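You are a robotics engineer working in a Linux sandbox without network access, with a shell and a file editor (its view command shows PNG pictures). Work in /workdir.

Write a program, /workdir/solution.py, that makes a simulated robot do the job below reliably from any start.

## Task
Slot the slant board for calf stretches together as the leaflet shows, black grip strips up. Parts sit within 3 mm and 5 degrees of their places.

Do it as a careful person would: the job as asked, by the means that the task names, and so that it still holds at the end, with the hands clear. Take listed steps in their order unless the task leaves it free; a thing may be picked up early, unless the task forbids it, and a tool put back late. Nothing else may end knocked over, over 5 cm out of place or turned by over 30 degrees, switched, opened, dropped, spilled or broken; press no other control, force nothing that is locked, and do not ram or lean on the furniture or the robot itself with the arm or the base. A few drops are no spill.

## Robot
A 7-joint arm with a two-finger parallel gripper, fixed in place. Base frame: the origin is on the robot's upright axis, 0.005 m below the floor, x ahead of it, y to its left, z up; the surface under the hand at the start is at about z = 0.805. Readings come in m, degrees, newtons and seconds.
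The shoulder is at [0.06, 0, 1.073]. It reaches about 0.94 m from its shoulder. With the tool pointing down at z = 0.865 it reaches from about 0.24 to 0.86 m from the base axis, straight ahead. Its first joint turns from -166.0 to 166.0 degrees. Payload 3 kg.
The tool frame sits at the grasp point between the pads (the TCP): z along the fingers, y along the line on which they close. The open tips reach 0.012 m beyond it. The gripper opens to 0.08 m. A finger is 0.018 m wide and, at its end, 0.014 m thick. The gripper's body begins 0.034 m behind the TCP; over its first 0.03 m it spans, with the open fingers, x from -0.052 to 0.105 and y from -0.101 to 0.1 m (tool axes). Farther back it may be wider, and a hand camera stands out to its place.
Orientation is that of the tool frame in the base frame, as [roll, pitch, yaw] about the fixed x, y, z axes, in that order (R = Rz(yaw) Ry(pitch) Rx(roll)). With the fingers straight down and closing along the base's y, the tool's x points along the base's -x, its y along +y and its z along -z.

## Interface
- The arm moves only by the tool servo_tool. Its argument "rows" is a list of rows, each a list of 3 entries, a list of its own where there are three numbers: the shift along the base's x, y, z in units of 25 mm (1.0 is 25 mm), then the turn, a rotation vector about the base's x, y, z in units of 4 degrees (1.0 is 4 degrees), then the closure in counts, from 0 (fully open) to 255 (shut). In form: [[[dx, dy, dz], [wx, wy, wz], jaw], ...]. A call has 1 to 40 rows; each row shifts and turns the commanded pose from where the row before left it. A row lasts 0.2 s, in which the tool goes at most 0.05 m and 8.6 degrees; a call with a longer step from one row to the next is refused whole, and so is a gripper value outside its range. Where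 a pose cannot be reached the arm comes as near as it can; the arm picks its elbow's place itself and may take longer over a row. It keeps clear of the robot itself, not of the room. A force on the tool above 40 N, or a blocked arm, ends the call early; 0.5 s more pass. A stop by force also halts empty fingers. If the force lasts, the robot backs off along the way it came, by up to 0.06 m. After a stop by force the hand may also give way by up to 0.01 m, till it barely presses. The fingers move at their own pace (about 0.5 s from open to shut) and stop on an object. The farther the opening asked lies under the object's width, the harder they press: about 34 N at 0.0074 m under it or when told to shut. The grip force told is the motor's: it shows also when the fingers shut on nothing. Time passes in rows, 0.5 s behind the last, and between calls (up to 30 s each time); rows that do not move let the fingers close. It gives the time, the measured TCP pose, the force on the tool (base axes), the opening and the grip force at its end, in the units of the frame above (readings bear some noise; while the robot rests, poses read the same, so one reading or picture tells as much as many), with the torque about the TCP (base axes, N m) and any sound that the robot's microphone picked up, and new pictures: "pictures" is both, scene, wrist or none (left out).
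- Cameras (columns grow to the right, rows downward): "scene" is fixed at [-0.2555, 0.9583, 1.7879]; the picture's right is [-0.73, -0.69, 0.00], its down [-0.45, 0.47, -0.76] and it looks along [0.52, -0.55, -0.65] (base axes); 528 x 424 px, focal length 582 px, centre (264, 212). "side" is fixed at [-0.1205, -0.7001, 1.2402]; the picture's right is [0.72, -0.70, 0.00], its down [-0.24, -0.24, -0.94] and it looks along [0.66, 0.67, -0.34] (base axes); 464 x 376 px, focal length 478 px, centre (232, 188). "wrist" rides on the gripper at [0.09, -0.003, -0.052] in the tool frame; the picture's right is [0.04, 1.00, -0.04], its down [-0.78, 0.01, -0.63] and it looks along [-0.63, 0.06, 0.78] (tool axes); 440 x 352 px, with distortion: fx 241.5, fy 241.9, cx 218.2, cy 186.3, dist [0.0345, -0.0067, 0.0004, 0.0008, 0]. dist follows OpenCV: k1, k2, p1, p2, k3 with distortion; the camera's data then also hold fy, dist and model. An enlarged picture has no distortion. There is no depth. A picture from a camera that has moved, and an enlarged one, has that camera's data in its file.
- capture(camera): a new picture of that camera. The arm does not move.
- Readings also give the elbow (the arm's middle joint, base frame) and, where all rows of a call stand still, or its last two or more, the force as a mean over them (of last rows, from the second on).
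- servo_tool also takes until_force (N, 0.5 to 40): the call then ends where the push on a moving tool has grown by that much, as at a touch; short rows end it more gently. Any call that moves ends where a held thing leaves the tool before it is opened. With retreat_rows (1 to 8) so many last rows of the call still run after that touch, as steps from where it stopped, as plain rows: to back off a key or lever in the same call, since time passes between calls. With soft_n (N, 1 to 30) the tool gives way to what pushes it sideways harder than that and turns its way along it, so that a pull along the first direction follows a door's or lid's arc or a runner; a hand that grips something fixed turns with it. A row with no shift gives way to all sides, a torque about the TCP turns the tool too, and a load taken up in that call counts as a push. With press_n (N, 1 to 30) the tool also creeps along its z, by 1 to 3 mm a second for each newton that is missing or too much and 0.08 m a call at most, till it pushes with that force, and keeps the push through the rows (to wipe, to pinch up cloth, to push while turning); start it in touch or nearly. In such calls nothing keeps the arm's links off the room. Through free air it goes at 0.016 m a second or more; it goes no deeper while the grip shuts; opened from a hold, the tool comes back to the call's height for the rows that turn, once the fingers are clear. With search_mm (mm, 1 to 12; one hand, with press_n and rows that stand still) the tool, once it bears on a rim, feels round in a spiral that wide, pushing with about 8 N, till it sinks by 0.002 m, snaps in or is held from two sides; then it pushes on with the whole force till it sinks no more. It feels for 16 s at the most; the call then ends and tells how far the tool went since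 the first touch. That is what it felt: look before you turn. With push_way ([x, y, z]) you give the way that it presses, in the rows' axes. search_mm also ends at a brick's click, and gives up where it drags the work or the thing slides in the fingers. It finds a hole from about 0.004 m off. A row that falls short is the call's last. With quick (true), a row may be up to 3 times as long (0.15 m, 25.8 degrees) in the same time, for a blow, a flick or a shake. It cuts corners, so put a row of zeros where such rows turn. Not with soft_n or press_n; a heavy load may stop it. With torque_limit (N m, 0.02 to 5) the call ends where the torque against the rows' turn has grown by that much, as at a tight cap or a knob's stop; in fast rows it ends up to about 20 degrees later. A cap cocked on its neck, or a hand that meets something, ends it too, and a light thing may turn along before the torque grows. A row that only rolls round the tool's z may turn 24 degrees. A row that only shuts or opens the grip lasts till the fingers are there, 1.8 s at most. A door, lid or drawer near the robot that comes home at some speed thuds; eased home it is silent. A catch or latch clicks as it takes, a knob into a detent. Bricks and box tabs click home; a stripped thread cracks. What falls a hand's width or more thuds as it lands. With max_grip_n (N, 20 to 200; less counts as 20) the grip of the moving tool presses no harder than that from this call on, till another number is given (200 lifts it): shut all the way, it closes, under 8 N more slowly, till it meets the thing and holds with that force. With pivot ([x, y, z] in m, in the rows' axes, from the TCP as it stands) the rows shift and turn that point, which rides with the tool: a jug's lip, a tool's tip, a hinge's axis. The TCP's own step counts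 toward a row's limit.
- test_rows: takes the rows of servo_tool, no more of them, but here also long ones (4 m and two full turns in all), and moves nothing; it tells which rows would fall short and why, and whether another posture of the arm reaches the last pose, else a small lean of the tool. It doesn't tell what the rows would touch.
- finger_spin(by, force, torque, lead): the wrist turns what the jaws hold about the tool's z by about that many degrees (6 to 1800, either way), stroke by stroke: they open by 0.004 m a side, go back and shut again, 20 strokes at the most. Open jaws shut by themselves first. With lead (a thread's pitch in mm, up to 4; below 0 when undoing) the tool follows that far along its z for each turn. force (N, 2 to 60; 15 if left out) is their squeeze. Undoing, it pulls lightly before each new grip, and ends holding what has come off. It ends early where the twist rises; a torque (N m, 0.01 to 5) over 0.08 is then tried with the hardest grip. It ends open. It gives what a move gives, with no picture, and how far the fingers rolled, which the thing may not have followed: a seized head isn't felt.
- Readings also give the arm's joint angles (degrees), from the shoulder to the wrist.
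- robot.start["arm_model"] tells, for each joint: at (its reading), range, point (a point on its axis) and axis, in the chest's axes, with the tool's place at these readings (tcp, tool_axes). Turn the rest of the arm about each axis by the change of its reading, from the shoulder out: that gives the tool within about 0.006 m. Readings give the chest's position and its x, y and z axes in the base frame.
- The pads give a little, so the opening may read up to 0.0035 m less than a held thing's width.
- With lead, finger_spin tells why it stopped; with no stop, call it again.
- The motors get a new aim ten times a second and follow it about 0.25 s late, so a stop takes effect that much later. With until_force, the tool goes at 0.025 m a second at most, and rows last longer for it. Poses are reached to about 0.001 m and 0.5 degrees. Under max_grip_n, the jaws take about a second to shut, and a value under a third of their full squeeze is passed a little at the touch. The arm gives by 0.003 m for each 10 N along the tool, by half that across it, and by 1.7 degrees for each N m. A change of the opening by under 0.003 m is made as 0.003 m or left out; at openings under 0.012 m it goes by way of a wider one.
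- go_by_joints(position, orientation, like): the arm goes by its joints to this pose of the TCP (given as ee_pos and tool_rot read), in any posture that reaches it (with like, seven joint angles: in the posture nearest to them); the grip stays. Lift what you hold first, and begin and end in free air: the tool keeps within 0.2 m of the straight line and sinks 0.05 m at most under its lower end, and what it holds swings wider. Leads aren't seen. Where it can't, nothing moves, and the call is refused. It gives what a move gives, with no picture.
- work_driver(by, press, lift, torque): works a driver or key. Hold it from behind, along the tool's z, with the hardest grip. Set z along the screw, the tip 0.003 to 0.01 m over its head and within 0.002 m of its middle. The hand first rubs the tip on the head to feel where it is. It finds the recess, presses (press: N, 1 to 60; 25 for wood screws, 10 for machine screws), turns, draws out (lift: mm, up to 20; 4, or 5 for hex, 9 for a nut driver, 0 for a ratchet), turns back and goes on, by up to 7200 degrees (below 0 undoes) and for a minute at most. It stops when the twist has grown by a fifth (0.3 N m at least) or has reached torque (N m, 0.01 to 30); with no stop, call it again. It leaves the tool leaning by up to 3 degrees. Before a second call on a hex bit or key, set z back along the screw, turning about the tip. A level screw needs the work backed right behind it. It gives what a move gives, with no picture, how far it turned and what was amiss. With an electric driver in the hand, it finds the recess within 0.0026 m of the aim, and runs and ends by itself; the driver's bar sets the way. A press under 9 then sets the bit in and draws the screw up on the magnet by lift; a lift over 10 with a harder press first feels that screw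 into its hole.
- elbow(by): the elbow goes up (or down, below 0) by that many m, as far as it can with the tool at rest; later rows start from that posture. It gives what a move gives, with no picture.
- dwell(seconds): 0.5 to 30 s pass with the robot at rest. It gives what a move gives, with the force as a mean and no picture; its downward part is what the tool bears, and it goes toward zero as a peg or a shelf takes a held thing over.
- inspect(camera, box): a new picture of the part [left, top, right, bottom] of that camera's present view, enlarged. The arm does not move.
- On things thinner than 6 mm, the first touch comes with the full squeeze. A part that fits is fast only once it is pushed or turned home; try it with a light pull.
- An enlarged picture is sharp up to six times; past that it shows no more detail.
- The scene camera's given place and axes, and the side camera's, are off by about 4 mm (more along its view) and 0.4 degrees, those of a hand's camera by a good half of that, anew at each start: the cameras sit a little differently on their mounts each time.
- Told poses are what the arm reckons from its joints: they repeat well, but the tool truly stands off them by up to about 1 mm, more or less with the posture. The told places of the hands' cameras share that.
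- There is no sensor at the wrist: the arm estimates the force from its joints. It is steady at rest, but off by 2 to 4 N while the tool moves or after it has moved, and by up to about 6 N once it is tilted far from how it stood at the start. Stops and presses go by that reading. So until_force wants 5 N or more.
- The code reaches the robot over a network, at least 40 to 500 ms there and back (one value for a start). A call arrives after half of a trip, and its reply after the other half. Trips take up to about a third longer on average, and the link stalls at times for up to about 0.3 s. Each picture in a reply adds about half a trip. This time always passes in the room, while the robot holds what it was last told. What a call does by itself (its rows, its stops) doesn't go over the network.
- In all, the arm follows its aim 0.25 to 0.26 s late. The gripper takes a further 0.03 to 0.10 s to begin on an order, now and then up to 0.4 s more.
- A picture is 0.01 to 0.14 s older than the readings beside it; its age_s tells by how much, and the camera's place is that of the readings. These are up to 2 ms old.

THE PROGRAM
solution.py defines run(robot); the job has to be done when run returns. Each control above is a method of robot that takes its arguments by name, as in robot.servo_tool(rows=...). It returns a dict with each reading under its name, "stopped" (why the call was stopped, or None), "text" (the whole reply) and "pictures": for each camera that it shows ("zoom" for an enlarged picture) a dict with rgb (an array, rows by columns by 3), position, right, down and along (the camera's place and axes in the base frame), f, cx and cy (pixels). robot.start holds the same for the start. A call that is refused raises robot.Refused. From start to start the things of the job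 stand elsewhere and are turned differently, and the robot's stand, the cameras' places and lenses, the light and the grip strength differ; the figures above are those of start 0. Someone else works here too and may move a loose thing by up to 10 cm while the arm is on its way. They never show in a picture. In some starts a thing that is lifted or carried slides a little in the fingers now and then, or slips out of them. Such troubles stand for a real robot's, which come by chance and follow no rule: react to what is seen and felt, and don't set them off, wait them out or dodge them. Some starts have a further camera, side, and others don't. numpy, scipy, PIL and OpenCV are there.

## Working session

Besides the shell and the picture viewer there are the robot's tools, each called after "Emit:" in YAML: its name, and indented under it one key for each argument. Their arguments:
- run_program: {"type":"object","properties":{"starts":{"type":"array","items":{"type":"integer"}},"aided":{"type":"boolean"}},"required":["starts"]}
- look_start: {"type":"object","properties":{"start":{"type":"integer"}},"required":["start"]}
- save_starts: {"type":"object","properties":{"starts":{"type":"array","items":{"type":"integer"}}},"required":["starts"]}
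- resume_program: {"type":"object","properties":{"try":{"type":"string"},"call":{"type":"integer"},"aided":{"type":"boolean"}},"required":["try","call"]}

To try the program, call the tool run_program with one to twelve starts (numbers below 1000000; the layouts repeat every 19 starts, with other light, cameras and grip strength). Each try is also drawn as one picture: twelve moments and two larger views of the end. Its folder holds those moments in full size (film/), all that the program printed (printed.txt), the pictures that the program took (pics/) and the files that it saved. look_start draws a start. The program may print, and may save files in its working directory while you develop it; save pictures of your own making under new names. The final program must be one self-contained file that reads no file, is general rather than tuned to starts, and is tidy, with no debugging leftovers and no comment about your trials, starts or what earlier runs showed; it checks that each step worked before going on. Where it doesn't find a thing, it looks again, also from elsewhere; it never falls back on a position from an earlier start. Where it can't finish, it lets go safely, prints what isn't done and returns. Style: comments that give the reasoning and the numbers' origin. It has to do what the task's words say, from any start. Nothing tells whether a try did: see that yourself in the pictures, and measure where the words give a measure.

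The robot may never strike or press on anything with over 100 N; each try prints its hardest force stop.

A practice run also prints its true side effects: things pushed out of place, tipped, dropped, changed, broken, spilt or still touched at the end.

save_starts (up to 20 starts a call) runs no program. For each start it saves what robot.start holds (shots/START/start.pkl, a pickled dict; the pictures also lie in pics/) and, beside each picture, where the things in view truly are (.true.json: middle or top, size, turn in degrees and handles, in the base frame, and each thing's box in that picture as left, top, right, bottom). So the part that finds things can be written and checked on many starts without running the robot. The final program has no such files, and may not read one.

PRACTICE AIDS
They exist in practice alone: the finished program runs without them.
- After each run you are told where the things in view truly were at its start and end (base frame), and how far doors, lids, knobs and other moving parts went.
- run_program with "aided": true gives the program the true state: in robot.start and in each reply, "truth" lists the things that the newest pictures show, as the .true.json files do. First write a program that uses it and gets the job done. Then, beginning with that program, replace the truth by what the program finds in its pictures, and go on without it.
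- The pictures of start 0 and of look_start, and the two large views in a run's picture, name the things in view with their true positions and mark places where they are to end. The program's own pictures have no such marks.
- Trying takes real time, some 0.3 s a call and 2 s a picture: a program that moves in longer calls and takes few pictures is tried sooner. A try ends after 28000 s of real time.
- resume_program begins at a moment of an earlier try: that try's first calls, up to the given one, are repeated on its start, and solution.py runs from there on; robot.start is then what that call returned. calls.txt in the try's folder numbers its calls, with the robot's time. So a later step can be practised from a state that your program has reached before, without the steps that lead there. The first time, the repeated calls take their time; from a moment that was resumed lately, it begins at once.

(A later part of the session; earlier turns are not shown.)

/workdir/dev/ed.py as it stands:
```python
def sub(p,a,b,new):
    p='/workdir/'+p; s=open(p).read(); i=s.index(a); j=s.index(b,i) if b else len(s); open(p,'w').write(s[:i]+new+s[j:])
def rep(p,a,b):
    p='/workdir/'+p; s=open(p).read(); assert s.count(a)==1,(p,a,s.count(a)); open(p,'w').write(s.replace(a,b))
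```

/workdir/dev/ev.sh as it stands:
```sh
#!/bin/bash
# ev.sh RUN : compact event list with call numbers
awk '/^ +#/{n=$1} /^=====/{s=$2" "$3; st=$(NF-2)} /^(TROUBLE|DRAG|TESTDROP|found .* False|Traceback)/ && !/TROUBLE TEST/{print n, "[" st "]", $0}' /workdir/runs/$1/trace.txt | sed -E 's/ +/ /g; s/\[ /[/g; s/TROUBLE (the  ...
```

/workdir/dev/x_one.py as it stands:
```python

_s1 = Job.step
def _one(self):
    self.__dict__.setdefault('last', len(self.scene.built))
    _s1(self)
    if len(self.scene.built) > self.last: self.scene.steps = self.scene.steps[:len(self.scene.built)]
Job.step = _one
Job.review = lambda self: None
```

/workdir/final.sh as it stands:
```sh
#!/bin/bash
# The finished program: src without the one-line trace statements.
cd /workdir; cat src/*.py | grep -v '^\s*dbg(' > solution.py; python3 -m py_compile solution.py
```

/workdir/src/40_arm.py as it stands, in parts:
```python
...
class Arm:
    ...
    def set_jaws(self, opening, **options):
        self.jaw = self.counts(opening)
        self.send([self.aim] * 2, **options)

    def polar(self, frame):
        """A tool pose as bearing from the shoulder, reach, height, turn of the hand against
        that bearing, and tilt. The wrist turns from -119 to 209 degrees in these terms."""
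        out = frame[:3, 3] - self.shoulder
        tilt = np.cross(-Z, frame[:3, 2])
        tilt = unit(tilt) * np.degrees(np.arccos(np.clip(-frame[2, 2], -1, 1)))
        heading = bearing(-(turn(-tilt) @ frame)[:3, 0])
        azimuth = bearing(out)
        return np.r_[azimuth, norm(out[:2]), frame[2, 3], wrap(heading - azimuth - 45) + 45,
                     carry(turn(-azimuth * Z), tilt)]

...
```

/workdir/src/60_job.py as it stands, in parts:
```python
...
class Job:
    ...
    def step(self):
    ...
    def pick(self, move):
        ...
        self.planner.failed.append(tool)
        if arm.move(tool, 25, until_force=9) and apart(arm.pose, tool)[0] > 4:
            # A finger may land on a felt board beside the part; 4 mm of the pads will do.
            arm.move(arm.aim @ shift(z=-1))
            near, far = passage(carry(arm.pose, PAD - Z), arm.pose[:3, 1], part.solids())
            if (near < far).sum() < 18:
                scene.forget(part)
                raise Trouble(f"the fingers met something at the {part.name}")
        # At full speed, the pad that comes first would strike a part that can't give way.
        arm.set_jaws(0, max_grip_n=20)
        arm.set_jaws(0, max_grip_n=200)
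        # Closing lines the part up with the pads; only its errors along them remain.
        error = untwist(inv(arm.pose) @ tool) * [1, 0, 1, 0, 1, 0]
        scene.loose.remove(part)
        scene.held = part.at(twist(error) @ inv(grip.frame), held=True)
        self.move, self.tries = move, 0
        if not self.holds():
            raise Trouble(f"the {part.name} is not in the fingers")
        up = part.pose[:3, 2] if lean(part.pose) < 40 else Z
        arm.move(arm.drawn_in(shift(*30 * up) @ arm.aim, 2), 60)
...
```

Emit:
run_program:
  starts: [200,201,202,203]
  aided: true

```text
start 200: the program ran to its end; ended at 1450 s after 704 calls; force stops 0; side effects: sb tread was dropped, not set down; sb rib low was dropped, not set down; sb tread was dropped, not set down; sb tread was dropped, not set down; picture: runs/049_start200/film.png
truly, at the start (base frame, m): base plate middle [0.457, 0.355, 0.814], turned -41.0 degrees; low cross rib middle [0.603, 0.206, 0.842], turned 131.0 degrees; tall cross rib middle [0.645, 0.159, 0.861], turned 131.0 degrees; wedge side middle [0.547, 0.471, 0.877], turned 131.0 degrees; wedge side middle [0.599, 0.516, 0.877], turned 131.0 degrees; heel bar middle [0.647, 0.075, 0.828], turned 146.0 degrees; tread slat middle [0.065, 0.658, 0.818], turned 52.0 degrees; tread slat middle [0.189, 0.633, 0.82], turned -35.0 degrees; tread slat middle [0.222, 0.559, 0.82], turned 145.0 degrees; tread slat middle [0.278, 0.534, 0.82], turned 137.0 degrees; tread slat middle [0.823, 0.066, 0.818], turned -123.0 degrees; rib board middle [0.667, 0.133, 0.815], turned -49.0 degrees; add key middle [0.804, 0.226, 0.863], slid to -0.0 (shut 0.0, open 0.002)
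truly, at the end (base frame, m): base plate middle [0.456, 0.356, 0.814], turned -41.0 degrees; low cross rib middle [0.419, 0.388, 0.84], turned 139.0 degrees; tall cross rib middle [0.519, 0.301, 0.859], turned 139.0 degrees; wedge side middle [0.421, 0.315, 0.889], turned -41.0 degrees; wedge side middle [0.491, 0.396, 0.889], turned -41.0 degrees; heel bar middle [0.366, 0.433, 0.877], turned 139.0 degrees; tread slat middle [0.536, 0.287, 0.949], turned 139.0 degrees; tread slat middle [0.466, 0.347, 0.916], turned -41.0 degrees; tread slat middle [0.431, 0.377, 0.899], turned 139.0 degrees; tread slat middle [0.396, 0.407, 0.882], turned 139.0 degrees; tread slat middle [0.5, 0.317, 0.932], turned -41.0 degrees; tread board middle [0.219, 0.599, 0.808], turned -48.0 degrees; wedge board middle [0.573, 0.494, 0.816], turned -49.0 degrees; middle bench drawer middle [0.502, 0.43, 0.672], slid to 0.0 (shut 0.0, open 0.36); slant board leaflet middle [0.733, 0.624, 0.937], turned -49.0 degrees; yoga block middle [0.35, 0.853, 0.842], turned 85.0 degrees
truly, parts that move: add key slides from 0 (shut) to 2 (open) mm: -0 at the start, -0 to -0 on the way, -0 at the end; middle bench drawer slides from 0 (shut) to 360 (open) mm: 0 at the start, 0 to 0 on the way, 0 at the end; start key slides from 0 (shut) to 2 (open) mm: -0 at the start, -0 to -0 on the way, -0 at the end; mat spray trigger turns from 0 (shut) to 20 (open) degrees: -0 at the start, -0 to -0 on the way, -0 at the end; clear key slides from 0 (shut) to 2 (open) mm: -0 at the start, -0 to -0 on the way, -0 at the end; left bench drawer slides from 0 (shut) to 360 (open) mm: 0 at the start, 0 to 0 on the way, 0 at the end; right bench drawer slides from 0 (shut) to 360 (open) mm: 0 at the start, 0 to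 0 on the way, 0 at the end
The slant board is put together.

start 201: the program ran to its end; ended at 1599 s after 832 calls; force stops 0; side effects: sb heel was dropped, not set down; picture: runs/049_start201/film.png
truly, at the start (base frame, m): base plate middle [0.381, 0.291, 0.809], turned 127.0 degrees; low cross rib middle [0.52, 0.14, 0.837], turned 137.0 degrees; tall cross rib middle [0.567, 0.096, 0.857], turned 137.0 degrees; wedge side middle [0.525, 0.383, 0.873], turned 133.0 degrees; wedge side middle [0.575, 0.43, 0.873], turned 133.0 degrees; heel bar middle [0.639, 0.05, 0.823], turned -38.0 degrees; tread slat middle [0.072, 0.599, 0.815], turned 102.0 degrees; tread slat middle [0.164, 0.559, 0.815], turned 137.0 degrees; tread slat middle [0.195, 0.511, 0.815], turned 136.0 degrees; tread slat middle [0.247, 0.477, 0.815], turned 128.0 degrees; tread slat middle [0.762, -0.092, 0.807], turned -41.0 degrees; rib board middle [0.592, 0.073, 0.81], turned -43.0 degrees; add key middle [0.754, 0.153, 0.857], slid to -0.0 (shut 0.0, open 0.002); start key middle [0.78, 0.123, 0.857], slid to -0.0 (shut 0.0, open 0.002); clear key middle [0.806, 0.093, 0.857], slid to -0.0 (shut 0.0, open 0.002); hold timer middle [0.776, 0.119, 0.828], turned -49.0 degrees
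truly, at the end (base frame, m): base plate middle [0.381, 0.291, 0.809], turned 128.0 degrees; low cross rib middle [0.411, 0.252, 0.835], turned -52.0 degrees; tall cross rib middle [0.329, 0.357, 0.855], turned 128.0 degrees; wedge side middle [0.338, 0.257, 0.885], turned 128.0 degrees; wedge side middle [0.424, 0.324, 0.885], turned 128.0 degrees; heel bar middle [0.975, -0.215, 0.816], turned 135.0 degrees; tread slat middle [0.072, 0.599, 0.815], turned 102.0 degrees; tread slat middle [0.164, 0.559, 0.815], turned 137.0 degrees; tread slat middle [0.195, 0.511, 0.815], turned 136.0 degrees; tread slat middle [0.247, 0.477, 0.815], turned 128.0 degrees; tread slat middle [0.762, -0.092, 0.807], turned -41.0 degrees
truly, parts that move: add key slides from 0 (shut) to 2 (open) mm: -0 at the start, -0 to -0 on the way, -0 at the end; start key slides from 0 (shut) to 2 (open) mm: -0 at the start, -0 to -0 on the way, -0 at the end; clear key slides from 0 (shut) to 2 (open) mm: -0 at the start, -0 to -0 on the way, -0 at the end; middle bench drawer slides from 0 (shut) to 360 (open) mm: 0 at the start, 0 to 0 on the way, 0 at the end; mat spray trigger turns from 0 (shut) to 20 (open) degrees: -0 at the start, -0 to -0 on the way, -0 at the end; right bench drawer slides from 0 (shut) to 360 (open) mm: 0 at the start, 0 to 0 on the way, 0 at the end
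Not done. Still to be put in: heel bar, slat, slat, slat, slat, slat

start 202: the program ran to its end; ended at 2862 s after 1332 calls; force stops 0; side effects: sb rib low was dropped, not set down; sb tread was dropped, not set down; picture: runs/049_start202/film.png
truly, at the start (base frame, m): base plate middle [0.317, 0.48, 0.81], turned -53.0 degrees; low cross rib middle [0.463, 0.318, 0.841], turned 131.0 degrees; tall cross rib middle [0.508, 0.266, 0.861], turned 131.0 degrees; wedge side middle [0.429, 0.608, 0.878], turned 137.0 degrees; wedge side middle [0.479, 0.662, 0.878], turned 137.0 degrees; heel bar middle [0.561, 0.198, 0.826], turned 146.0 degrees; tread slat middle [0.046, 0.766, 0.816], turned 129.0 degrees; tread slat middle [0.074, 0.705, 0.816], turned 134.0 degrees; tread slat middle [0.117, 0.658, 0.816], turned 128.0 degrees; tread slat middle [0.173, 0.612, 0.816], turned 125.0 degrees; tread slat middle [0.674, 0.179, 0.816], turned 59.0 degrees; rib board middle [0.532, 0.238, 0.811], turned -49.0 degrees; add key middle [0.694, 0.328, 0.858], slid to -0.0 (shut 0.0, open 0.002); start key middle [0.721, 0.299, 0.858], slid to -0.0 (shut 0.0, open 0.002); hold timer middle [0.717, 0.295, 0.828], turned -48.0 degrees; clear key middle [0.748, 0.269, 0.858], slid to -0.0 (shut 0.0, open 0.002)
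truly, at the end (base frame, m): base plate middle [0.317, 0.48, 0.81], turned -53.0 degrees; low cross rib middle [0.286, 0.522, 0.839], turned 127.0 degrees; tall cross rib middle [0.37, 0.408, 0.859], turned 127.0 degrees; wedge side middle [0.271, 0.445, 0.891], turned -53.0 degrees; wedge side middle [0.363, 0.515, 0.891], turned -53.0 degrees; heel bar middle [0.241, 0.582, 0.879], turned 127.0 degrees; tread slat middle [0.326, 0.469, 0.92], turned 127.0 degrees; tread slat middle [0.296, 0.508, 0.902], turned 127.0 degrees; tread slat middle [0.266, 0.548, 0.884], turned 127.0 degrees; tread slat middle [0.355, 0.429, 0.938], turned 127.0 degrees; tread slat middle [0.384, 0.389, 0.956], turned -53.0 degrees; tread board middle [0.111, 0.692, 0.804], turned -53.0 degrees; wedge board middle [0.454, 0.636, 0.812], turned -43.0 degrees; yoga block middle [0.26, 0.937, 0.837], turned 52.0 degrees; middle bench drawer middle [0.395, 0.536, 0.668], slid to 0.0 (shut 0.0, open 0.36)
truly, parts that move: add key slides from 0 (shut) to 2 (open) mm: -0 at the start, -0 to -0 on the way, -0 at the end; start key slides from 0 (shut) to 2 (open) mm: -0 at the start, -0 to -0 on the way, -0 at the end; clear key slides from 0 (shut) to 2 (open) mm: -0 at the start, -0 to -0 on the way, -0 at the end; mat spray trigger turns from 0 (shut) to 20 (open) degrees: -0 at the start, -0 to -0 on the way, -0 at the end; middle bench drawer slides from 0 (shut) to 360 (open) mm: 0 at the start, 0 to 0 on the way, 0 at the end; right bench drawer slides from 0 (shut) to 360 (open) mm: 0 at the start, 0 to 0 on the way, 0 at the end; left bench drawer slides from 0 (shut) to 360 (open) mm: 42.7 at the start, 42.7 to 42.7 on the way, 42.7 at the end
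The slant board is put together.

start 203: the program ran to its end; ended at 2344 s after 1019 calls; force stops 0; side effects: sb side on the floor; picture: runs/049_start203/film.png
truly, at the start (base frame, m): base plate middle [0.506, 0.336, 0.803], turned -45.0 degrees; low cross rib middle [0.641, 0.154, 0.833], turned 131.0 degrees; tall cross rib middle [0.686, 0.102, 0.854], turned 131.0 degrees; wedge side middle [0.627, 0.472, 0.871], turned 126.0 degrees; wedge side middle [0.686, 0.516, 0.871], turned 126.0 degrees; heel bar middle [0.711, 0.036, 0.818], turned 128.0 degrees; tread slat middle [0.158, 0.73, 0.805], turned -149.0 degrees; tread slat middle [0.29, 0.645, 0.809], turned -37.0 degrees; tread slat middle [0.343, 0.583, 0.809], turned 141.0 degrees; tread slat middle [0.394, 0.517, 0.809], turned 128.0 degrees; tread slat middle [0.799, -0.072, 0.806], turned 177.0 degrees; tread board middle [0.321, 0.597, 0.796], turned -54.0 degrees
truly, at the end (base frame, m): base plate middle [0.506, 0.335, 0.803], turned -45.0 degrees; low cross rib middle [0.469, 0.373, 0.831], turned -45.0 degrees; tall cross rib middle [0.569, 0.271, 0.852], turned 135.0 degrees; wedge side middle [0.252, -0.111, -0.002], turned 61.0 degrees; wedge side middle [0.465, 0.294, 0.884], turned -45.0 degrees; heel bar middle [0.711, 0.036, 0.818], turned 128.0 degrees; tread slat middle [0.158, 0.73, 0.805], turned -149.0 degrees; tread slat middle [0.29, 0.645, 0.809], turned -37.0 degrees; tread slat middle [0.343, 0.583, 0.809], turned 141.0 degrees; tread slat middle [0.394, 0.517, 0.809], turned 128.0 degrees; tread slat middle [0.799, -0.072, 0.806], turned 177.0 degrees; pink shorts middle [0.024, 0.961, 0.824], its own corners (two of the hem,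 then the upper outer ends) [[0.072, 0.982, 0.793], [-0.011, 1.068, 0.793], [-0.108, 1.012, 0.797], [-0.043, 0.888, 0.797]], the middle of its top edge [-0.041, 1.008, 0.793], 17% lying open; tread board middle [0.321, 0.597, 0.796], turned -54.0 degrees
truly, parts that move: middle bench drawer slides from 0 (shut) to 360 (open) mm: 0 at the start, 0 to 0 on the way, 0 at the end; add key slides from 0 (shut) to 2 (open) mm: -0 at the start, -0 to -0 on the way, -0 at the end; start key slides from 0 (shut) to 2 (open) mm: -0 at the start, -0 to -0 on the way, -0 at the end; clear key slides from 0 (shut) to 2 (open) mm: -0 at the start, -0 to -0 on the way, -0 at the end; mat spray trigger turns from 0 (shut) to 20 (open) degrees: -0 at the start, -0 to -0 on the way, -0 at the end; right bench drawer slides from 0 (shut) to 360 (open) mm: 0 at the start, 0 to 0 on the way, 0 at the end; left bench drawer slides from 0 (shut) to 360 (open) mm: 0 at the start, 0 to 0 on the way, 0 at the end
Not done. Still to be put in: wedge, heel bar, slat, slat, slat, slat, slat
```

```bash
cd /workdir; for s in 200 201 202 203; do echo == $s; dev/ev.sh 049_start$s 100 | uniq -f2 | head -40; done; grep -h relined runs/049_*/trace.txt | awk '{print $3}' | sort -n | awk '{a[NR]=$1} END{print NR, a[1], a[int(NR/20)], a[int(NR/2)]}'
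```

```text
== 200
#55 [32] found slat False 0.52 [866 -182 804] [0.04 -1. -0.03] 34
#59 [32] found slat False 0.51 [812 -13 813] [0.03 -1. -0.08] 34
#134 [133] TESTDROP [570 252 1043]
#321 [316] slat is not where it was seen
#384 [383] TESTDROP [308 503 1022]
#447 [446] TESTDROP [188 631 1010]
#508 [507] TESTDROP [757 140 1021]
#572 [569] TESTDROP [562 264 1048]
#610 [575] DRAG slat [586 253 815] [-20 -22 0. ] [28 676 830 16 -8.37 28 0. ]
#618 [615] DRAG slat [564 230 816] [183 49 0. ] [24 554 839 -84 39 3.82 0. ]
#626 [623] slat is not where it was seen
== 201
#106 [96] part has slipped out of the fingers
#133 [131] TESTDROP [430 267 1039 ]
#143 [136] found low rib False 0.65 [429 210 825] [0. -1. 0.04] 138
#254 [251] TESTDROP [348 297 1013 ]
#264 [257] found wedge False 0.63 [356 254 935] [0.13 0.02 0.99] 259
#318 [317] part has slipped out of the fingers
#401 [396] TESTDROP [444 208 966]
#412 [405] found heel bar False 0.8 [485 153 821 ] [-0.03 0.77 -0.64] 407
#445 [405] DRAG heel bar [484 153 821] [-21 -21 0. ] [24 542 833 -9.4 0. 0. 0. ]
#453 [450] heel bar is not where it was seen
#463 [456] found heel bar False 0.77 [456 133 819] [0.01 -0.73 -0.68] 458
#471 [456] DRAG heel bar [456 132 820] [29 26 0. ] [11 329 832 33 0. 0. 0. ]
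#479 [476] DRAG heel bar [487 158 821 ] [29 27 0. ] [14 365 833 60 0. -0. 0. ]
#487 [484] DRAG heel bar [519 188 821] [21 20 0. ] [17 405 833 87 0. -0. 0. ]
#495 [492] DRAG heel bar [545 212 822] [22 20 0. ] [19 437 834 100 0. 0. 0. ]
#503 [500] DRAG heel bar [571 236 821] [22 19 0. ] [21 469 833 98 0. 0. 0. ]
#511 [508] DRAG heel bar [598 258 820] [30 25 0. ] [22 501 832 -22 0. 0. 0. ]
#519 [516] heel bar is not where it was seen
#529 [522] found heel bar False 0.77 [641 273 816] [-0.04 1. -0.04] 524
#545 [544] TESTDROP [717 -1.2 1116 ]
#555 [548] found heel bar False 0.64 [729 281 827] [0.08 0.99 0.15] 550
#583 [548] found heel bar False 0.63 [733 290 813] [0.02 -1. 0.04] 562
#618 [617] TESTDROP [814 -196 1103]
#653 [621] no heel bar is to be had
== 202
#101 [98] part has slipped out of the fingers
#111 [104] found low rib False 0.65 [267 544 826] [-0.01 1. -0.01] 106
#143 [104] DRAG low rib [267 544 826] [-25 -15 0. ] [69 582 845 20 0. 0. 0. ]
#151 [148] low rib is not where it was seen
#161 [154] found low rib False 0.67 [263 542 826] [-0. 1. 0.01] 156
#222 [217] TESTDROP [297 506 930]
#233 [226] found low rib False 0.65 [239 582 827] [-0.01 1. 0.01] 228
#274 [269] desk is not where the low rib was to be set down
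#287 [286] part has slipped out of the fingers
#300 [289] found low rib False 0.79 [782 -128 806] [-0. 1. 0.02] 291
#337 [332] desk is not where the low rib was to be set down
#359 [349] part has slipped out of the fingers
#373 [362] found low rib False 0.69 [715 -81 879] [-1. -0. 0.] 364
#393 [388] desk is not where the low rib was to be set down
#416 [415] TESTDROP [692 189 1077]
#430 [419] found low rib False 0.79 [812 48 806] [-0.01 -1. 0.02] 421
#482 [481] part has slipped out of the fingers
#491 [484] found low rib False 0.7 [490 444 823] [0.1 0.99 -0.03] 486
#518 [513] low rib is not where it was seen
#542 [535] found low rib False 0.79 [651 414 804] [-0.01 1. -0.02] 537
#597 [594] TESTDROP [301 500 968]
#626 [601] low rib is not home
#991 [986] TESTDROP [374 402 1038]
#1001 [994] found slat False 0.77 [344 444 943] [-0. 0.95 0.3 ] 996
#1119 [1092] DRAG slat [704 214 813] [-19 22 0. ] [10 724 825 19 0. 0. 0. ]
#1132 [1124] fingers met something at the slat
#1181 [1170] DRAG slat [686 244 812] [-19 22 0. ] [13 712 824 16 0. -0. 0. ]
#1194 [1186] fingers met something at the slat
#1243 [1232] DRAG slat [667 274 812] [115 -137 0. ] [33 646 824 26 0. 0. 0. ]
#1251 [1248] slat is not where it was seen
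#1273 [1272] TESTDROP [680 256 1019]
== 203
#98 [97] TESTDROP [520 329 1036]
#108 [101] found low rib False 0.66 [590 174 815] [0.01 0.99 -0.15] 103
#145 [101] fingers met something at the low rib
#154 [147] found low rib False 0.69 [591 174 814] [0.08 0.99 0.11] 149
#158 [147] found low rib False 0.52 [403 532 842] [-0.41 -0.6 -0.68] 149
#190 [147] found low rib False 0.67 [590 174 814 ] [0.04 0.99 0.11] 165
#194 [147] found low rib False 0.65 [865 -192 817] [0.04 0.06 -1. ] 165
#198 [147] found low rib False 0.58 [883 90 824] [-0.19 -0.37 -0.91] 165
#226 [147] found low rib False 0.69 [590 174 815] [0.01 0.98 -0.17] 205
#315 [313] TESTDROP [491 286 1105 ]
#325 [318] found wedge False 0.51 [588 453 809] [0.33 -0.63 -0.7 ] 320
#329 [318] found wedge False 0.48 [284 508 803] [-0.05 0.99 0.13] 320
#361 [318] found wedge False 0.56 [-61 842 854] [0.08 -0.02 1. ] 336
#365 [318] found wedge False 0.56 [906 -248 851] [-0.07 -0.02 1. ] 336
#365 [318] found wedge False 0.49 [779 153 826] [0.5 0.22 -0.84] 336
#447 [444] wedge is not where it was seen
#460 [449] found wedge False 0.56 [262 779 869 ] [-0.3 -0.6 -0.74] 451
#464 [449] found wedge False 0.52 [27 724 856] [0.05 -0.05 1. ] 451
#468 [449] found wedge False 0.52 [309 860 875] [0.42 0.81 0.41] 451
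#492 [449] found wedge False 0.55 [545 869 865] [0.57 -0.61 -0.55] 471
#492 [449] found wedge False 0.55 [913 -257 846 ] [-0.03 -0.02 1. ] 471
#492 [449] found wedge False 0.54 [-66 848 853] [-0. -0.02 1. ] 471
#524 [449] wedge is not where it was seen
#537 [526] found wedge False 0.53 [419 893 812] [0. -1. 0.02] 528
#537 [526] found wedge False 0.53 [266 735 898] [-0.47 -0.59 -0.66] 528
#541 [526] found wedge False 0.53 [413 967 786] [0.04 1. 0.05] 528
#565 [526] found wedge False 0.57 [909 -251 843] [-0. -0.01 1. ] 544
#565 [526] found wedge False 0.56 [391 972 808] [0.35 0.17 -0.92] 544
#565 [526] found wedge False 0.55 [-66 849 854] [0.01 -0.02 1. ] 544
#597 [526] wedge is not where it was seen
#610 [599] found wedge False 0.52 [81 626 907] [-0.34 0.07 0.94] 601
#614 [599] found wedge False 0.52 [20 723 909] [-0.54 -0.07 0.84] 601
#618 [599] found wedge False 0.51 [-48 786 931] [-0.98 0.08 0.2 ] 601
#650 [599] wedge is not where it was seen
#659 [652] found wedge False 0.58 [1062 48 907] [0.56 0.83 -0. ] 654
#659 [652] found wedge False 0.57 [1175 -281 815 ] [0.28 0.73 -0.62] 654
#659 [652] found wedge False 0.55 [1067 -106 901] [-0.73 -0.63 0.26] 654
#687 [652] found wedge False 0.58 [-66 842 843] [-0.01 0.05 1. ] 662
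#691 [652] found wedge False 0.51 [214 491 889] [-0.08 -0.02 1. ] 662
#723 [652] wedge is not where it was seen
48 0.42 0.45 0.8
```

```bash
cd /workdir; f=runs/049_start202/trace.txt; awk '/^ +#9[3-9] |^ +#10[01] /' $f | sed 's/q \[[^]]*\]//' | cut -c1-170; echo; awk '/#262 /{p=1} /#289 /{p=0} p' $f | sed 's/q \[[^]]*\]//' | cut -c1-190; echo; awk '/#325 /{p=1} /#338 /{p=0} p' $f | sed 's/q \[[^]]*\]//' | cut -c1-190
```

```text
   #93 t196 13  [464.  319.  903.9] F [-0.7, -0.6, 0.9] w 28.9 0.1  lag [0.3 1.  0.5] [-0.2  0.2 -0. ]
   #95 t199 10 {'until_force': 9} [464.5 318.2 858.9] F [-2.0, -0.1, 2.2] w 28.9 0.1  lag [1.1 0.3 0.5] [0.2 0.1 0. ]
   #96 t201 2 {'max_grip_n': 20} [464.4 318.1 859. ] F [-2.4, -0.4, 2.3] w 12.6 18.0  lag [1.  0.2 0.6] [ 0.2 -0.   0. ]
   #97 t202 2 {'max_grip_n': 200} [464.4 318.1 859. ] F [-2.0, -0.1, 2.2] w 12.6 17.5  lag [1.  0.2 0.6] [ 0.2 -0.   0. ]
   #98 t204 3  [464.4 318.5 888.7] F [-1.8, -0.1, -1.0] w 12.6 17.3  lag [0.9 0.6 0.3] [ 0.2 -0.   0. ]
   #99 t208 14  [ 286.1  523.3 1044.2] F [0.9, -0.4, -0.4] w 12.6 17.2  lag [0.1 0.8 0.7] [ 0.1 -0.   0.1]
   #101 t209 6  [297.6 508.1 991.2] F [-1.1, 0.0, 0.7] w 0.0 18.6  heard: thud stopped in row 3: the held thing left the tool; the commanded pose is now the measured one


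   #325 t764 6  [ 598.8  124.  1083.6] F [-0.8, 0.3, 1.0] w 70.5 0.1  lag [-0.6  0.5 -0.4] [-0.3 -0.1 -0.2]
track low rib 0.87 [ 1.01 -1.07  0.76 -0.03  0.2  -0.02] [324, 326]
refresh slat 0.95 [ 0.16  0.06  0.21  0.58 -0.4  -0.08]
grip low rib [ 81.79   0.    -6.03   0.   -45.    -0.  ] roll 0.0 w 12.61 28.61 71.19 [  8.47 588.65 963.69  36.49 -26.66  36.01   0.  ] (array([757., 100., 830.]), array([0., 0., 1.]))
   #327 t770 9  [664.7 109.  994.8] F [-1.2, 0.4, 1.8] w 28.6 0.1  lag [ 0.1 -0.3 -0.8] [-0.  -0.  -0.1]
track low rib 0.86 [-0.93 -0.03  0.19 -0.   -0.14  0.02] [328]
   #329 t774 10 {'until_force': 9} [643.   87.6 961.5] F [-0.4, 0.7, 1.1] w 28.6 0.0  lag [ 0.5  0.5 -1.1] [ 0.1 -0.1 -0.1]
   #330 t776 2 {'max_grip_n': 20} [642.7  87.2 961.7] F [-0.6, 0.4, 0.6] w 12.2 18.0  lag [ 0.2  0.1 -0.9] [ 0.1 -0.2 -0.1]
   #331 t777 2 {'max_grip_n': 200} [642.7  87.2 961.7] F [-0.5, 0.3, 0.6] w 12.2 17.8  lag [ 0.2  0.1 -0.9] [ 0.1 -0.2 -0.1]
   #332 t778 3  [642.6  87.6 992.5] F [-1.5, 1.2, -1.9] w 12.2 17.6  lag [ 0.1  0.5 -0.1] [-0.1 -0.2  0. ]
===== low rib 1 held 332 cpu 150
   #333 t783 20  [ 699.9   42.3 1164.6] F [-2.6, -1.0, -3.3] w 12.2 17.7  lag [ 0.3 -0.5 -0.7] [-0.  -0.3 -0.3]
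hold 0.92 [0.92] [ 0.05 -0.31  0.05  0.01 -0.02 -0.01] [334]
   #335 t788 17  [700.   42.6 910.9] F [-3.0, -0.5, -1.8] w 12.2 18.0  lag [ 0.1  0.1 -1. ] [-0.1 -0.2 -0.3]
   #336 t790 8 {'until_force': 8} [700.1  42.6 874.2] F [-1.3, -1.5, -2.1] w 12.2 18.2  lag [ 0.2  0.1 -0.7] [-0.1  0.2 -0. ]
   #337 t794 13 {'until_force': 6} [699.6  42.9 854.8] F [-1.8, -1.0, -1.3] w 12.2 17.4  lag [-0.3  0.4 -0.1] [0.  0.1 0.1]
lowered [0.   0.09 0.06] [ -0.3    0.35 -12.09]
TROUBLE the desk is not where the low rib was to be set down
```

```bash
cd /workdir; for s in 200 201 202 203; do echo $s $(grep -h "max_grip_n': 200" runs/049_start$s/trace.txt | sed -E 's/.* w ([0-9.]+) ([0-9.]+) q.*/\1:\2/'); done; grep -h "max_grip_n': 200" runs/04[356]_*/trace.txt | sed -E 's/.* w ([0-9.]+) ([0-9.]+) q.*/\1:\2/' | tr '\n' ' '
```

```text
200 11.7:22.1 11.7:21.4 11.7:21.9 11.7:22.4 11.7:22.0 25.2:21.9 34.6:21.9 34.6:21.9 34.6:21.9 34.6:22.0 34.6:21.8 34.6:22.4 34.6:22.0 34.6:22.0 34.6:22.2 34.6:21.6
201 12.0:39.9 11.7:40.1 11.7:40.0 44.6:38.7 11.7:40.4 11.7:40.0 12.0:40.2 12.0:39.7 12.0:39.6 12.0:40.0 12.0:40.2 25.8:39.8 33.6:40.0 33.6:39.6 25.8:40.8
202 12.6:17.8 12.6:17.5 48.0:24.0 12.6:17.5 12.6:18.2 47.9:23.6 12.6:17.7 60.7:23.7 12.2:17.8 12.6:17.3 12.2:18.7 12.6:17.7 60.5:23.4 12.6:17.7 12.6:17.8 60.5:23.7 47.9:23.8 12.6:17.6 12.6:18.1 12.6:17.6 12.6:17.5 12.6:18.0 37.6:24.4 27.2:18.9 37.4:23.7 37.4:23.8 37.4:24.2 37.4:24.0 16.8:17.1 37.4:24.1 37.4:24.1 37.4:24.0
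203 12.7:38.9 12.7:38.4 47.8:38.4 12.7:39.0 12.7:39.6 12.7:39.0 12.7:39.2
25.5:42.4 25.5:43.2 24.9:41.8 24.9:41.5 25.5:43.3 25.5:42.9 24.9:41.3 24.9:42.4 25.5:43.5 25.5:43.0 24.9:41.8 25.2:41.8 24.9:41.6 25.5:42.5 25.2:42.2 25.5:43.6 25.5:43.1 24.9:41.8 24.9:42.3 24.9:41.9 25.5:42.9 24.9:41.9 25.2:42.7 25.5:42.9 25.5:43.0 25.5:42.7 25.5:33.6 
```

```bash
cd /workdir; for s in 200 201 202 203; do grep -m1 " w 0.0 " runs/049_start$s/trace.txt | sed -E 's/.* w ([0-9.]+) ([0-9.]+) q.*/\1:\2/'; done; for d in runs/0[34]*_start1[0-9][0-9]; do echo -n "$(basename $d | cut -c10-):$(grep -m1 -A1 "===== tall rib 0 held" $d/trace.txt | tail -1 | sed -E 's/.* w ([0-9.]+) ([0-9.]+) .*/\2/')/$(grep -c 'left the tool' $d/trace.txt) "; done
```

```text
0.0:17.3
0.0:30.8
0.0:17.2
0.0:24.5
114:/0 116:/0 116:/1 116:/0 116:/0 120:35.1/3 121:39.7/0 122:42.6/2 123:34.6/0 124:23.3/0 125:38.0/0 126:26.6/0 127:42.8/2 128:32.7/0 129:24.0/0 126:/0 126:/0 126:/0 126:/0 126:/0 126:/0 130:34.1/2 131:34.1/0 132:29.1/0 133:31.8/2 134:39.0/0 135:31.6/0 136:44.1/0 137:28.2/0 138:34.1/0 139:41.2/0 122:/0 122:/0 122:/0 130:/0 132:/0 
```

```bash
cd /workdir; for s in 200 201 202 203; do echo $s $(grep -h "max_grip_n': 20}" runs/049_start$s/trace.txt | sed -E 's/.* w ([0-9.]+) ([0-9.]+) q.*/\1:\2/'); done; grep -h " w 0.0 " runs/049_start202/trace.txt | sed -E 's/.*#([0-9]+) .* w ([0-9.]+) ([0-9.]+) q.*/\1:\3/' | head -20 | tr '\n' ' '; for s in 035_start124 035_start129 035_start126; do echo; grep -A1 "===== .* held" runs/$s/trace.txt | grep " w " | sed -E 's/.* w ([0-9.]+) ([0-9.]+) q.*/\1:\2/' | tr '\n' ' '; done
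```

```text
200 11.7:22.2 11.7:21.8 11.7:22.1 11.7:21.2 11.7:22.0 25.2:22.2 34.6:22.1 34.6:21.6 34.6:21.9 34.6:22.0 34.6:22.4 34.6:22.1 34.6:22.0 34.6:21.9 34.6:21.9 34.6:22.6
201 12.0:19.8 12.0:20.0 12.0:20.2 45.1:19.3 12.0:16.3 12.0:17.3 12.0:17.3 12.0:19.7 12.0:19.9 12.0:16.7 12.0:20.0 25.8:20.3 33.6:20.0 33.6:19.2 25.8:20.1
202 12.6:18.3 12.6:18.0 48.1:18.9 12.6:18.3 12.6:17.8 48.0:17.7 12.6:18.0 60.7:19.1 12.2:18.0 12.6:17.7 12.2:18.6 12.6:17.9 60.6:19.0 12.6:18.0 12.6:17.6 60.6:18.9 48.1:18.1 12.6:17.9 12.6:18.1 12.6:18.2 12.6:16.9 12.6:18.0 37.6:19.8 27.2:19.3 37.5:18.1 37.5:19.1 37.5:18.4 37.5:19.0 16.9:16.8 37.5:18.5 37.5:18.7 37.5:18.4
203 12.7:20.6 12.7:20.9 48.1:19.1 12.7:20.2 12.7:20.9 12.7:20.4 12.7:19.4
29:17.2 30:17.6 31:17.4 32:17.0 33:16.8 101:18.6 102:19.0 145:18.6 146:18.5 147:18.9 148:18.7 149:19.4 151:18.8 153:18.5 154:18.8 223:19.0 224:18.5 287:18.7 288:18.8 359:19.3 
11.6:23.3 11.6:22.7 11.6:22.9 11.6:22.8 25.4:23.3 34.6:22.9 34.6:23.4 34.6:23.0 34.6:23.5 34.6:22.7 
11.1:24.0 11.1:23.7 11.1:23.9 11.1:23.4 11.1:23.7 11.1:23.3 11.1:23.4 11.1:24.1 11.1:24.1 11.1:24.6 11.1:24.2 11.1:23.4 11.1:24.1 11.1:24.0 11.1:23.5 
12.5:26.6 12.5:27.4 12.5:27.6 12.5:27.2 12.5:27.1 12.5:26.9 12.5:26.8 12.5:27.3 12.5:27.2 12.5:27.2 12.5:27.3 12.5:26.9 12.5:26.5 12.5:26.9 12.5:27.1 12.5:27.1 
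```

```bash
cd /workdir; cat > /tmp/e.py <<'EOF'
from ed import *
sub('src/60_job.py', "        # At full speed, the pad", "        # Closing lines the part", "        arm.shut_jaws()\n")
rep('src/40_arm.py', "    def polar(self, frame):", '''    def shut_jaws(self):
        """Softly at first, for at full speed the pad that comes first would strike a part
        that can't give way; then with the full squeeze."""
        self.set_jaws(0, max_grip_n=20)
        self.set_jaws(0, max_grip_n=200)
        if self.reply["finger_force"] < 25:
            # Weak jaws leave out so small a step. By now the part lies midway between the pads.
            self.set_jaws(self.opening + 2)
            self.set_jaws(0)

    def polar(self, frame):''')
EOF
cd dev; PYTHONPATH=. python3 /tmp/e.py; cd ..; grep "=====" runs/049_start202/trace.txt | head -5;  EXTRA=dev/x_one.py ./build.sh 049_start202 88
```

```text
===== tall rib 0  33 cpu 8
===== tall rib 0 held 67 cpu 32
===== tall rib 0  84 cpu 32
===== low rib 1  88 cpu 32
===== low rib 1 held 98 cpu 33
```

Emit:
resume_program:
  try: "049_start202"
  call: 88
  aided: true

```text
start 202: the program ran to its end; ended at 610 s after 185 calls; force stops 0; side effects: none; picture: runs/050_start202/film.png
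truly, at the start (base frame, m): base plate middle [0.317, 0.48, 0.81], turned -53.0 degrees; low cross rib middle [0.463, 0.318, 0.841], turned 131.0 degrees; tall cross rib middle [0.508, 0.266, 0.861], turned 131.0 degrees; wedge side middle [0.429, 0.608, 0.878], turned 137.0 degrees; wedge side middle [0.479, 0.662, 0.878], turned 137.0 degrees; heel bar middle [0.561, 0.198, 0.826], turned 146.0 degrees; tread slat middle [0.046, 0.766, 0.816], turned 129.0 degrees; tread slat middle [0.074, 0.705, 0.816], turned 134.0 degrees; tread slat middle [0.117, 0.658, 0.816], turned 128.0 degrees; tread slat middle [0.173, 0.612, 0.816], turned 125.0 degrees; tread slat middle [0.674, 0.179, 0.816], turned 59.0 degrees; rib board middle [0.532, 0.238, 0.811], turned -49.0 degrees; add key middle [0.694, 0.328, 0.858], slid to -0.0 (shut 0.0, open 0.002); start key middle [0.721, 0.299, 0.858], slid to -0.0 (shut 0.0, open 0.002); hold timer middle [0.717, 0.295, 0.828], turned -48.0 degrees; clear key middle [0.748, 0.269, 0.858], slid to -0.0 (shut 0.0, open 0.002)
truly, at the end (base frame, m): base plate middle [0.316, 0.48, 0.81], turned -53.0 degrees; low cross rib middle [0.285, 0.522, 0.838], turned 127.0 degrees; tall cross rib middle [0.37, 0.408, 0.859], turned 127.0 degrees; wedge side middle [0.429, 0.608, 0.878], turned 137.0 degrees; wedge side middle [0.479, 0.662, 0.878], turned 137.0 degrees; heel bar middle [0.561, 0.198, 0.826], turned 146.0 degrees; tread slat middle [0.046, 0.766, 0.816], turned 129.0 degrees; tread slat middle [0.074, 0.705, 0.816], turned 134.0 degrees; tread slat middle [0.117, 0.658, 0.816], turned 128.0 degrees; tread slat middle [0.173, 0.612, 0.816], turned 125.0 degrees; tread slat middle [0.674, 0.179, 0.816], turned 59.0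 degrees; tread board middle [0.111, 0.692, 0.804], turned -53.0 degrees; wedge board middle [0.454, 0.635, 0.812], turned -43.0 degrees; middle bench drawer middle [0.395, 0.536, 0.668], slid to 0.0 (shut 0.0, open 0.36); yoga block middle [0.26, 0.937, 0.837], turned 52.0 degrees; slant board leaflet middle [0.62, 0.741, 0.932], turned -49.0 degrees
truly, parts that move: add key slides from 0 (shut) to 2 (open) mm: -0 at the start, -0 to -0 on the way, -0 at the end; start key slides from 0 (shut) to 2 (open) mm: -0 at the start, -0 to -0 on the way, -0 at the end; clear key slides from 0 (shut) to 2 (open) mm: -0 at the start, -0 to -0 on the way, -0 at the end; mat spray trigger turns from 0 (shut) to 20 (open) degrees: -0 at the start, -0 to -0 on the way, -0 at the end; middle bench drawer slides from 0 (shut) to 360 (open) mm: 0 at the start, 0 to 0 on the way, 0 at the end; right bench drawer slides from 0 (shut) to 360 (open) mm: 0 at the start, 0 to 0 on the way, 0 at the end
Trouble: the part has slipped out of the fingers.
Trouble: the low rib is not where it was seen.
Trouble: the low rib is not where it was seen.
The slant board is put together.
```

```bash
cd /workdir; sed 's/q \[[^]]*\]//' runs/050_start202/trace.txt | cut -c1-150 | sed -n 8,26p; dev/ev.sh 050_start202
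```

```text
   #95 t199 10 {'until_force': 9} [464.1 318.  859.8] F [-2.1, -0.3, 2.4] w 28.9 0.0  lag [0.8 0.2 1. ] [-0.1 -0.   0.1]
   #96 t201 2 {'max_grip_n': 20} [464.1 318.  859.9] F [-2.3, -0.5, 2.7] w 12.6 17.4  lag [0.8 0.2 1.1] [-0.1 -0.   0.1]
   #97 t202 2 {'max_grip_n': 200} [464.1 318.  859.9] F [-2.2, -0.5, 2.4] w 12.6 17.9  lag [0.8 0.2 1.1] [-0.1 -0.   0.1]
   #98 t204 2  [464.1 318.  860. ] F [-2.3, -0.3, 2.3] w 14.6 0.1  lag [0.8 0.2 1.2] [-0.1 -0.   0.1]
   #99 t205 2  [464.1 318.  859.9] F [-2.2, -0.3, 2.5] w 12.6 23.7  lag [0.8 0.2 1.1] [-0.1 -0.   0.1]
   #100 t207 3  [464.1 318.3 889.3] F [-1.4, -0.3, -0.5] w 12.6 23.8  lag [0.8 0.5 0.5] [-0.1 -0.   0.1]
===== low rib 1 held 100 cpu 1
   #101 t210 14  [ 286.4  523.1 1044.5] F [-1.0, -1.3, -0.7] w 12.6 24.0  lag [0.6 0.7 0.7] [-0.2 -0.1 -0. ]
hold 0.89 [0.89] [-0.19 -0.14 -0.13  0.   -0.09  0.01] [102]
   #103 t212 6  [296.9 509.8 996.2] F [-1.1, -0.7, 0.0] w 0.0 18.8  heard: thud stopped in row 3: the held thing left the tool; the commanded pose is 
TROUBLE the part has slipped out of the fingers
   #104 t214 3  [296.9 509.6 996.5] F [-1.0, -0.5, 0.0] w 0.0 18.9  lag [ 0.  -0.2  0.3] [ 0.   0.  -0.1]
   #105 t215 2  [296.9 509.6 996.4] F [-1.0, -0.6, 0.0] w 10.0 0.1  lag [ 0.  -0.2  0.2] [ 0.   0.  -0.1]
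===== low rib 1  105 cpu 1
   #106 t218 10  [ 238.9  528.3 1165.1] F [0.1, -0.8, -0.9] w 80.0 0.0  lag [-0.  -0.5 -0.6] [ 0.  -0.2 -0.1]
   #108 t220 5  [ 258.1  585.2 1167.9] F [-0.3, 0.3, 1.4] w 80.0 0.1  lag [ 0.   0.6 -0.4] [0.  0.1 0.2]
   #110 t223 8  [ 365.4  470.3 1166. ] F [-0.4, -1.2, 1.1] w 80.0 0.0  lag [ 0.1 -0.7  0.3] [ 0.2  0.2 -0.2]
   #112 t226 5  [ 397.4  520.3 1168.3] F [-1.1, 0.4, 0.9] w 80.0 0.0  lag [-0.2 -0.1 -0. ] [-0.2 -0.1 -0. ]
refresh slat 0.91 [-0.05  0.05 -0.57 -0.71  0.73  0.07]
#103 [100] part has slipped out of the fingers
#112 [105] found low rib False 0.57 [268 547 827] [-0. 1. -0.02] 107
#144 [105] DRAG low rib [268 547 827] [-25 -15 0. ] [69 586 845 20 0. 0. 0. ]
#152 [149] low rib is not where it was seen
#162 [155] found low rib False 0.63 [260 545 826 ] [-0. 1. 0.04] 157
#170 [155] DRAG low rib [261 544 827] [-38 10 0. ] [69 580 845 20 0. 0. 0. ]
#178 [175] low rib is not where it was seen
#188 [181] found low rib False 0.6 [236 555 827] [-0. -1. -0.01] 183
```

```bash
cd /workdir; ./final.sh; grep -n "dbg\|_where\|pickle\|open(" solution.py; awk 'length>100' solution.py | wc -l; wc -l solution.py; md5sum solution.py; grep -n -A11 "def shut_jaws" solution.py
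```

```text
0
2511 solution.py
a0634a85f26d2e3a6c8ebed09e309f35  solution.py
1124:    def shut_jaws(self):
1125-        """Softly at first, for at full speed the pad that comes first would strike a part
1126-        that can't give way; then with the full squeeze."""
1127-        self.set_jaws(0, max_grip_n=20)
1128-        self.set_jaws(0, max_grip_n=200)
1129-        if self.reply["finger_force"] < 25:
1130-            # Weak jaws leave out so small a step. By now the part lies midway between the pads.
1131-            self.set_jaws(self.opening + 2)
1132-            self.set_jaws(0)
1133-
1134-    def polar(self, frame):
1135-        """A tool pose as bearing from the shoulder, reach, height, turn of the hand against
```

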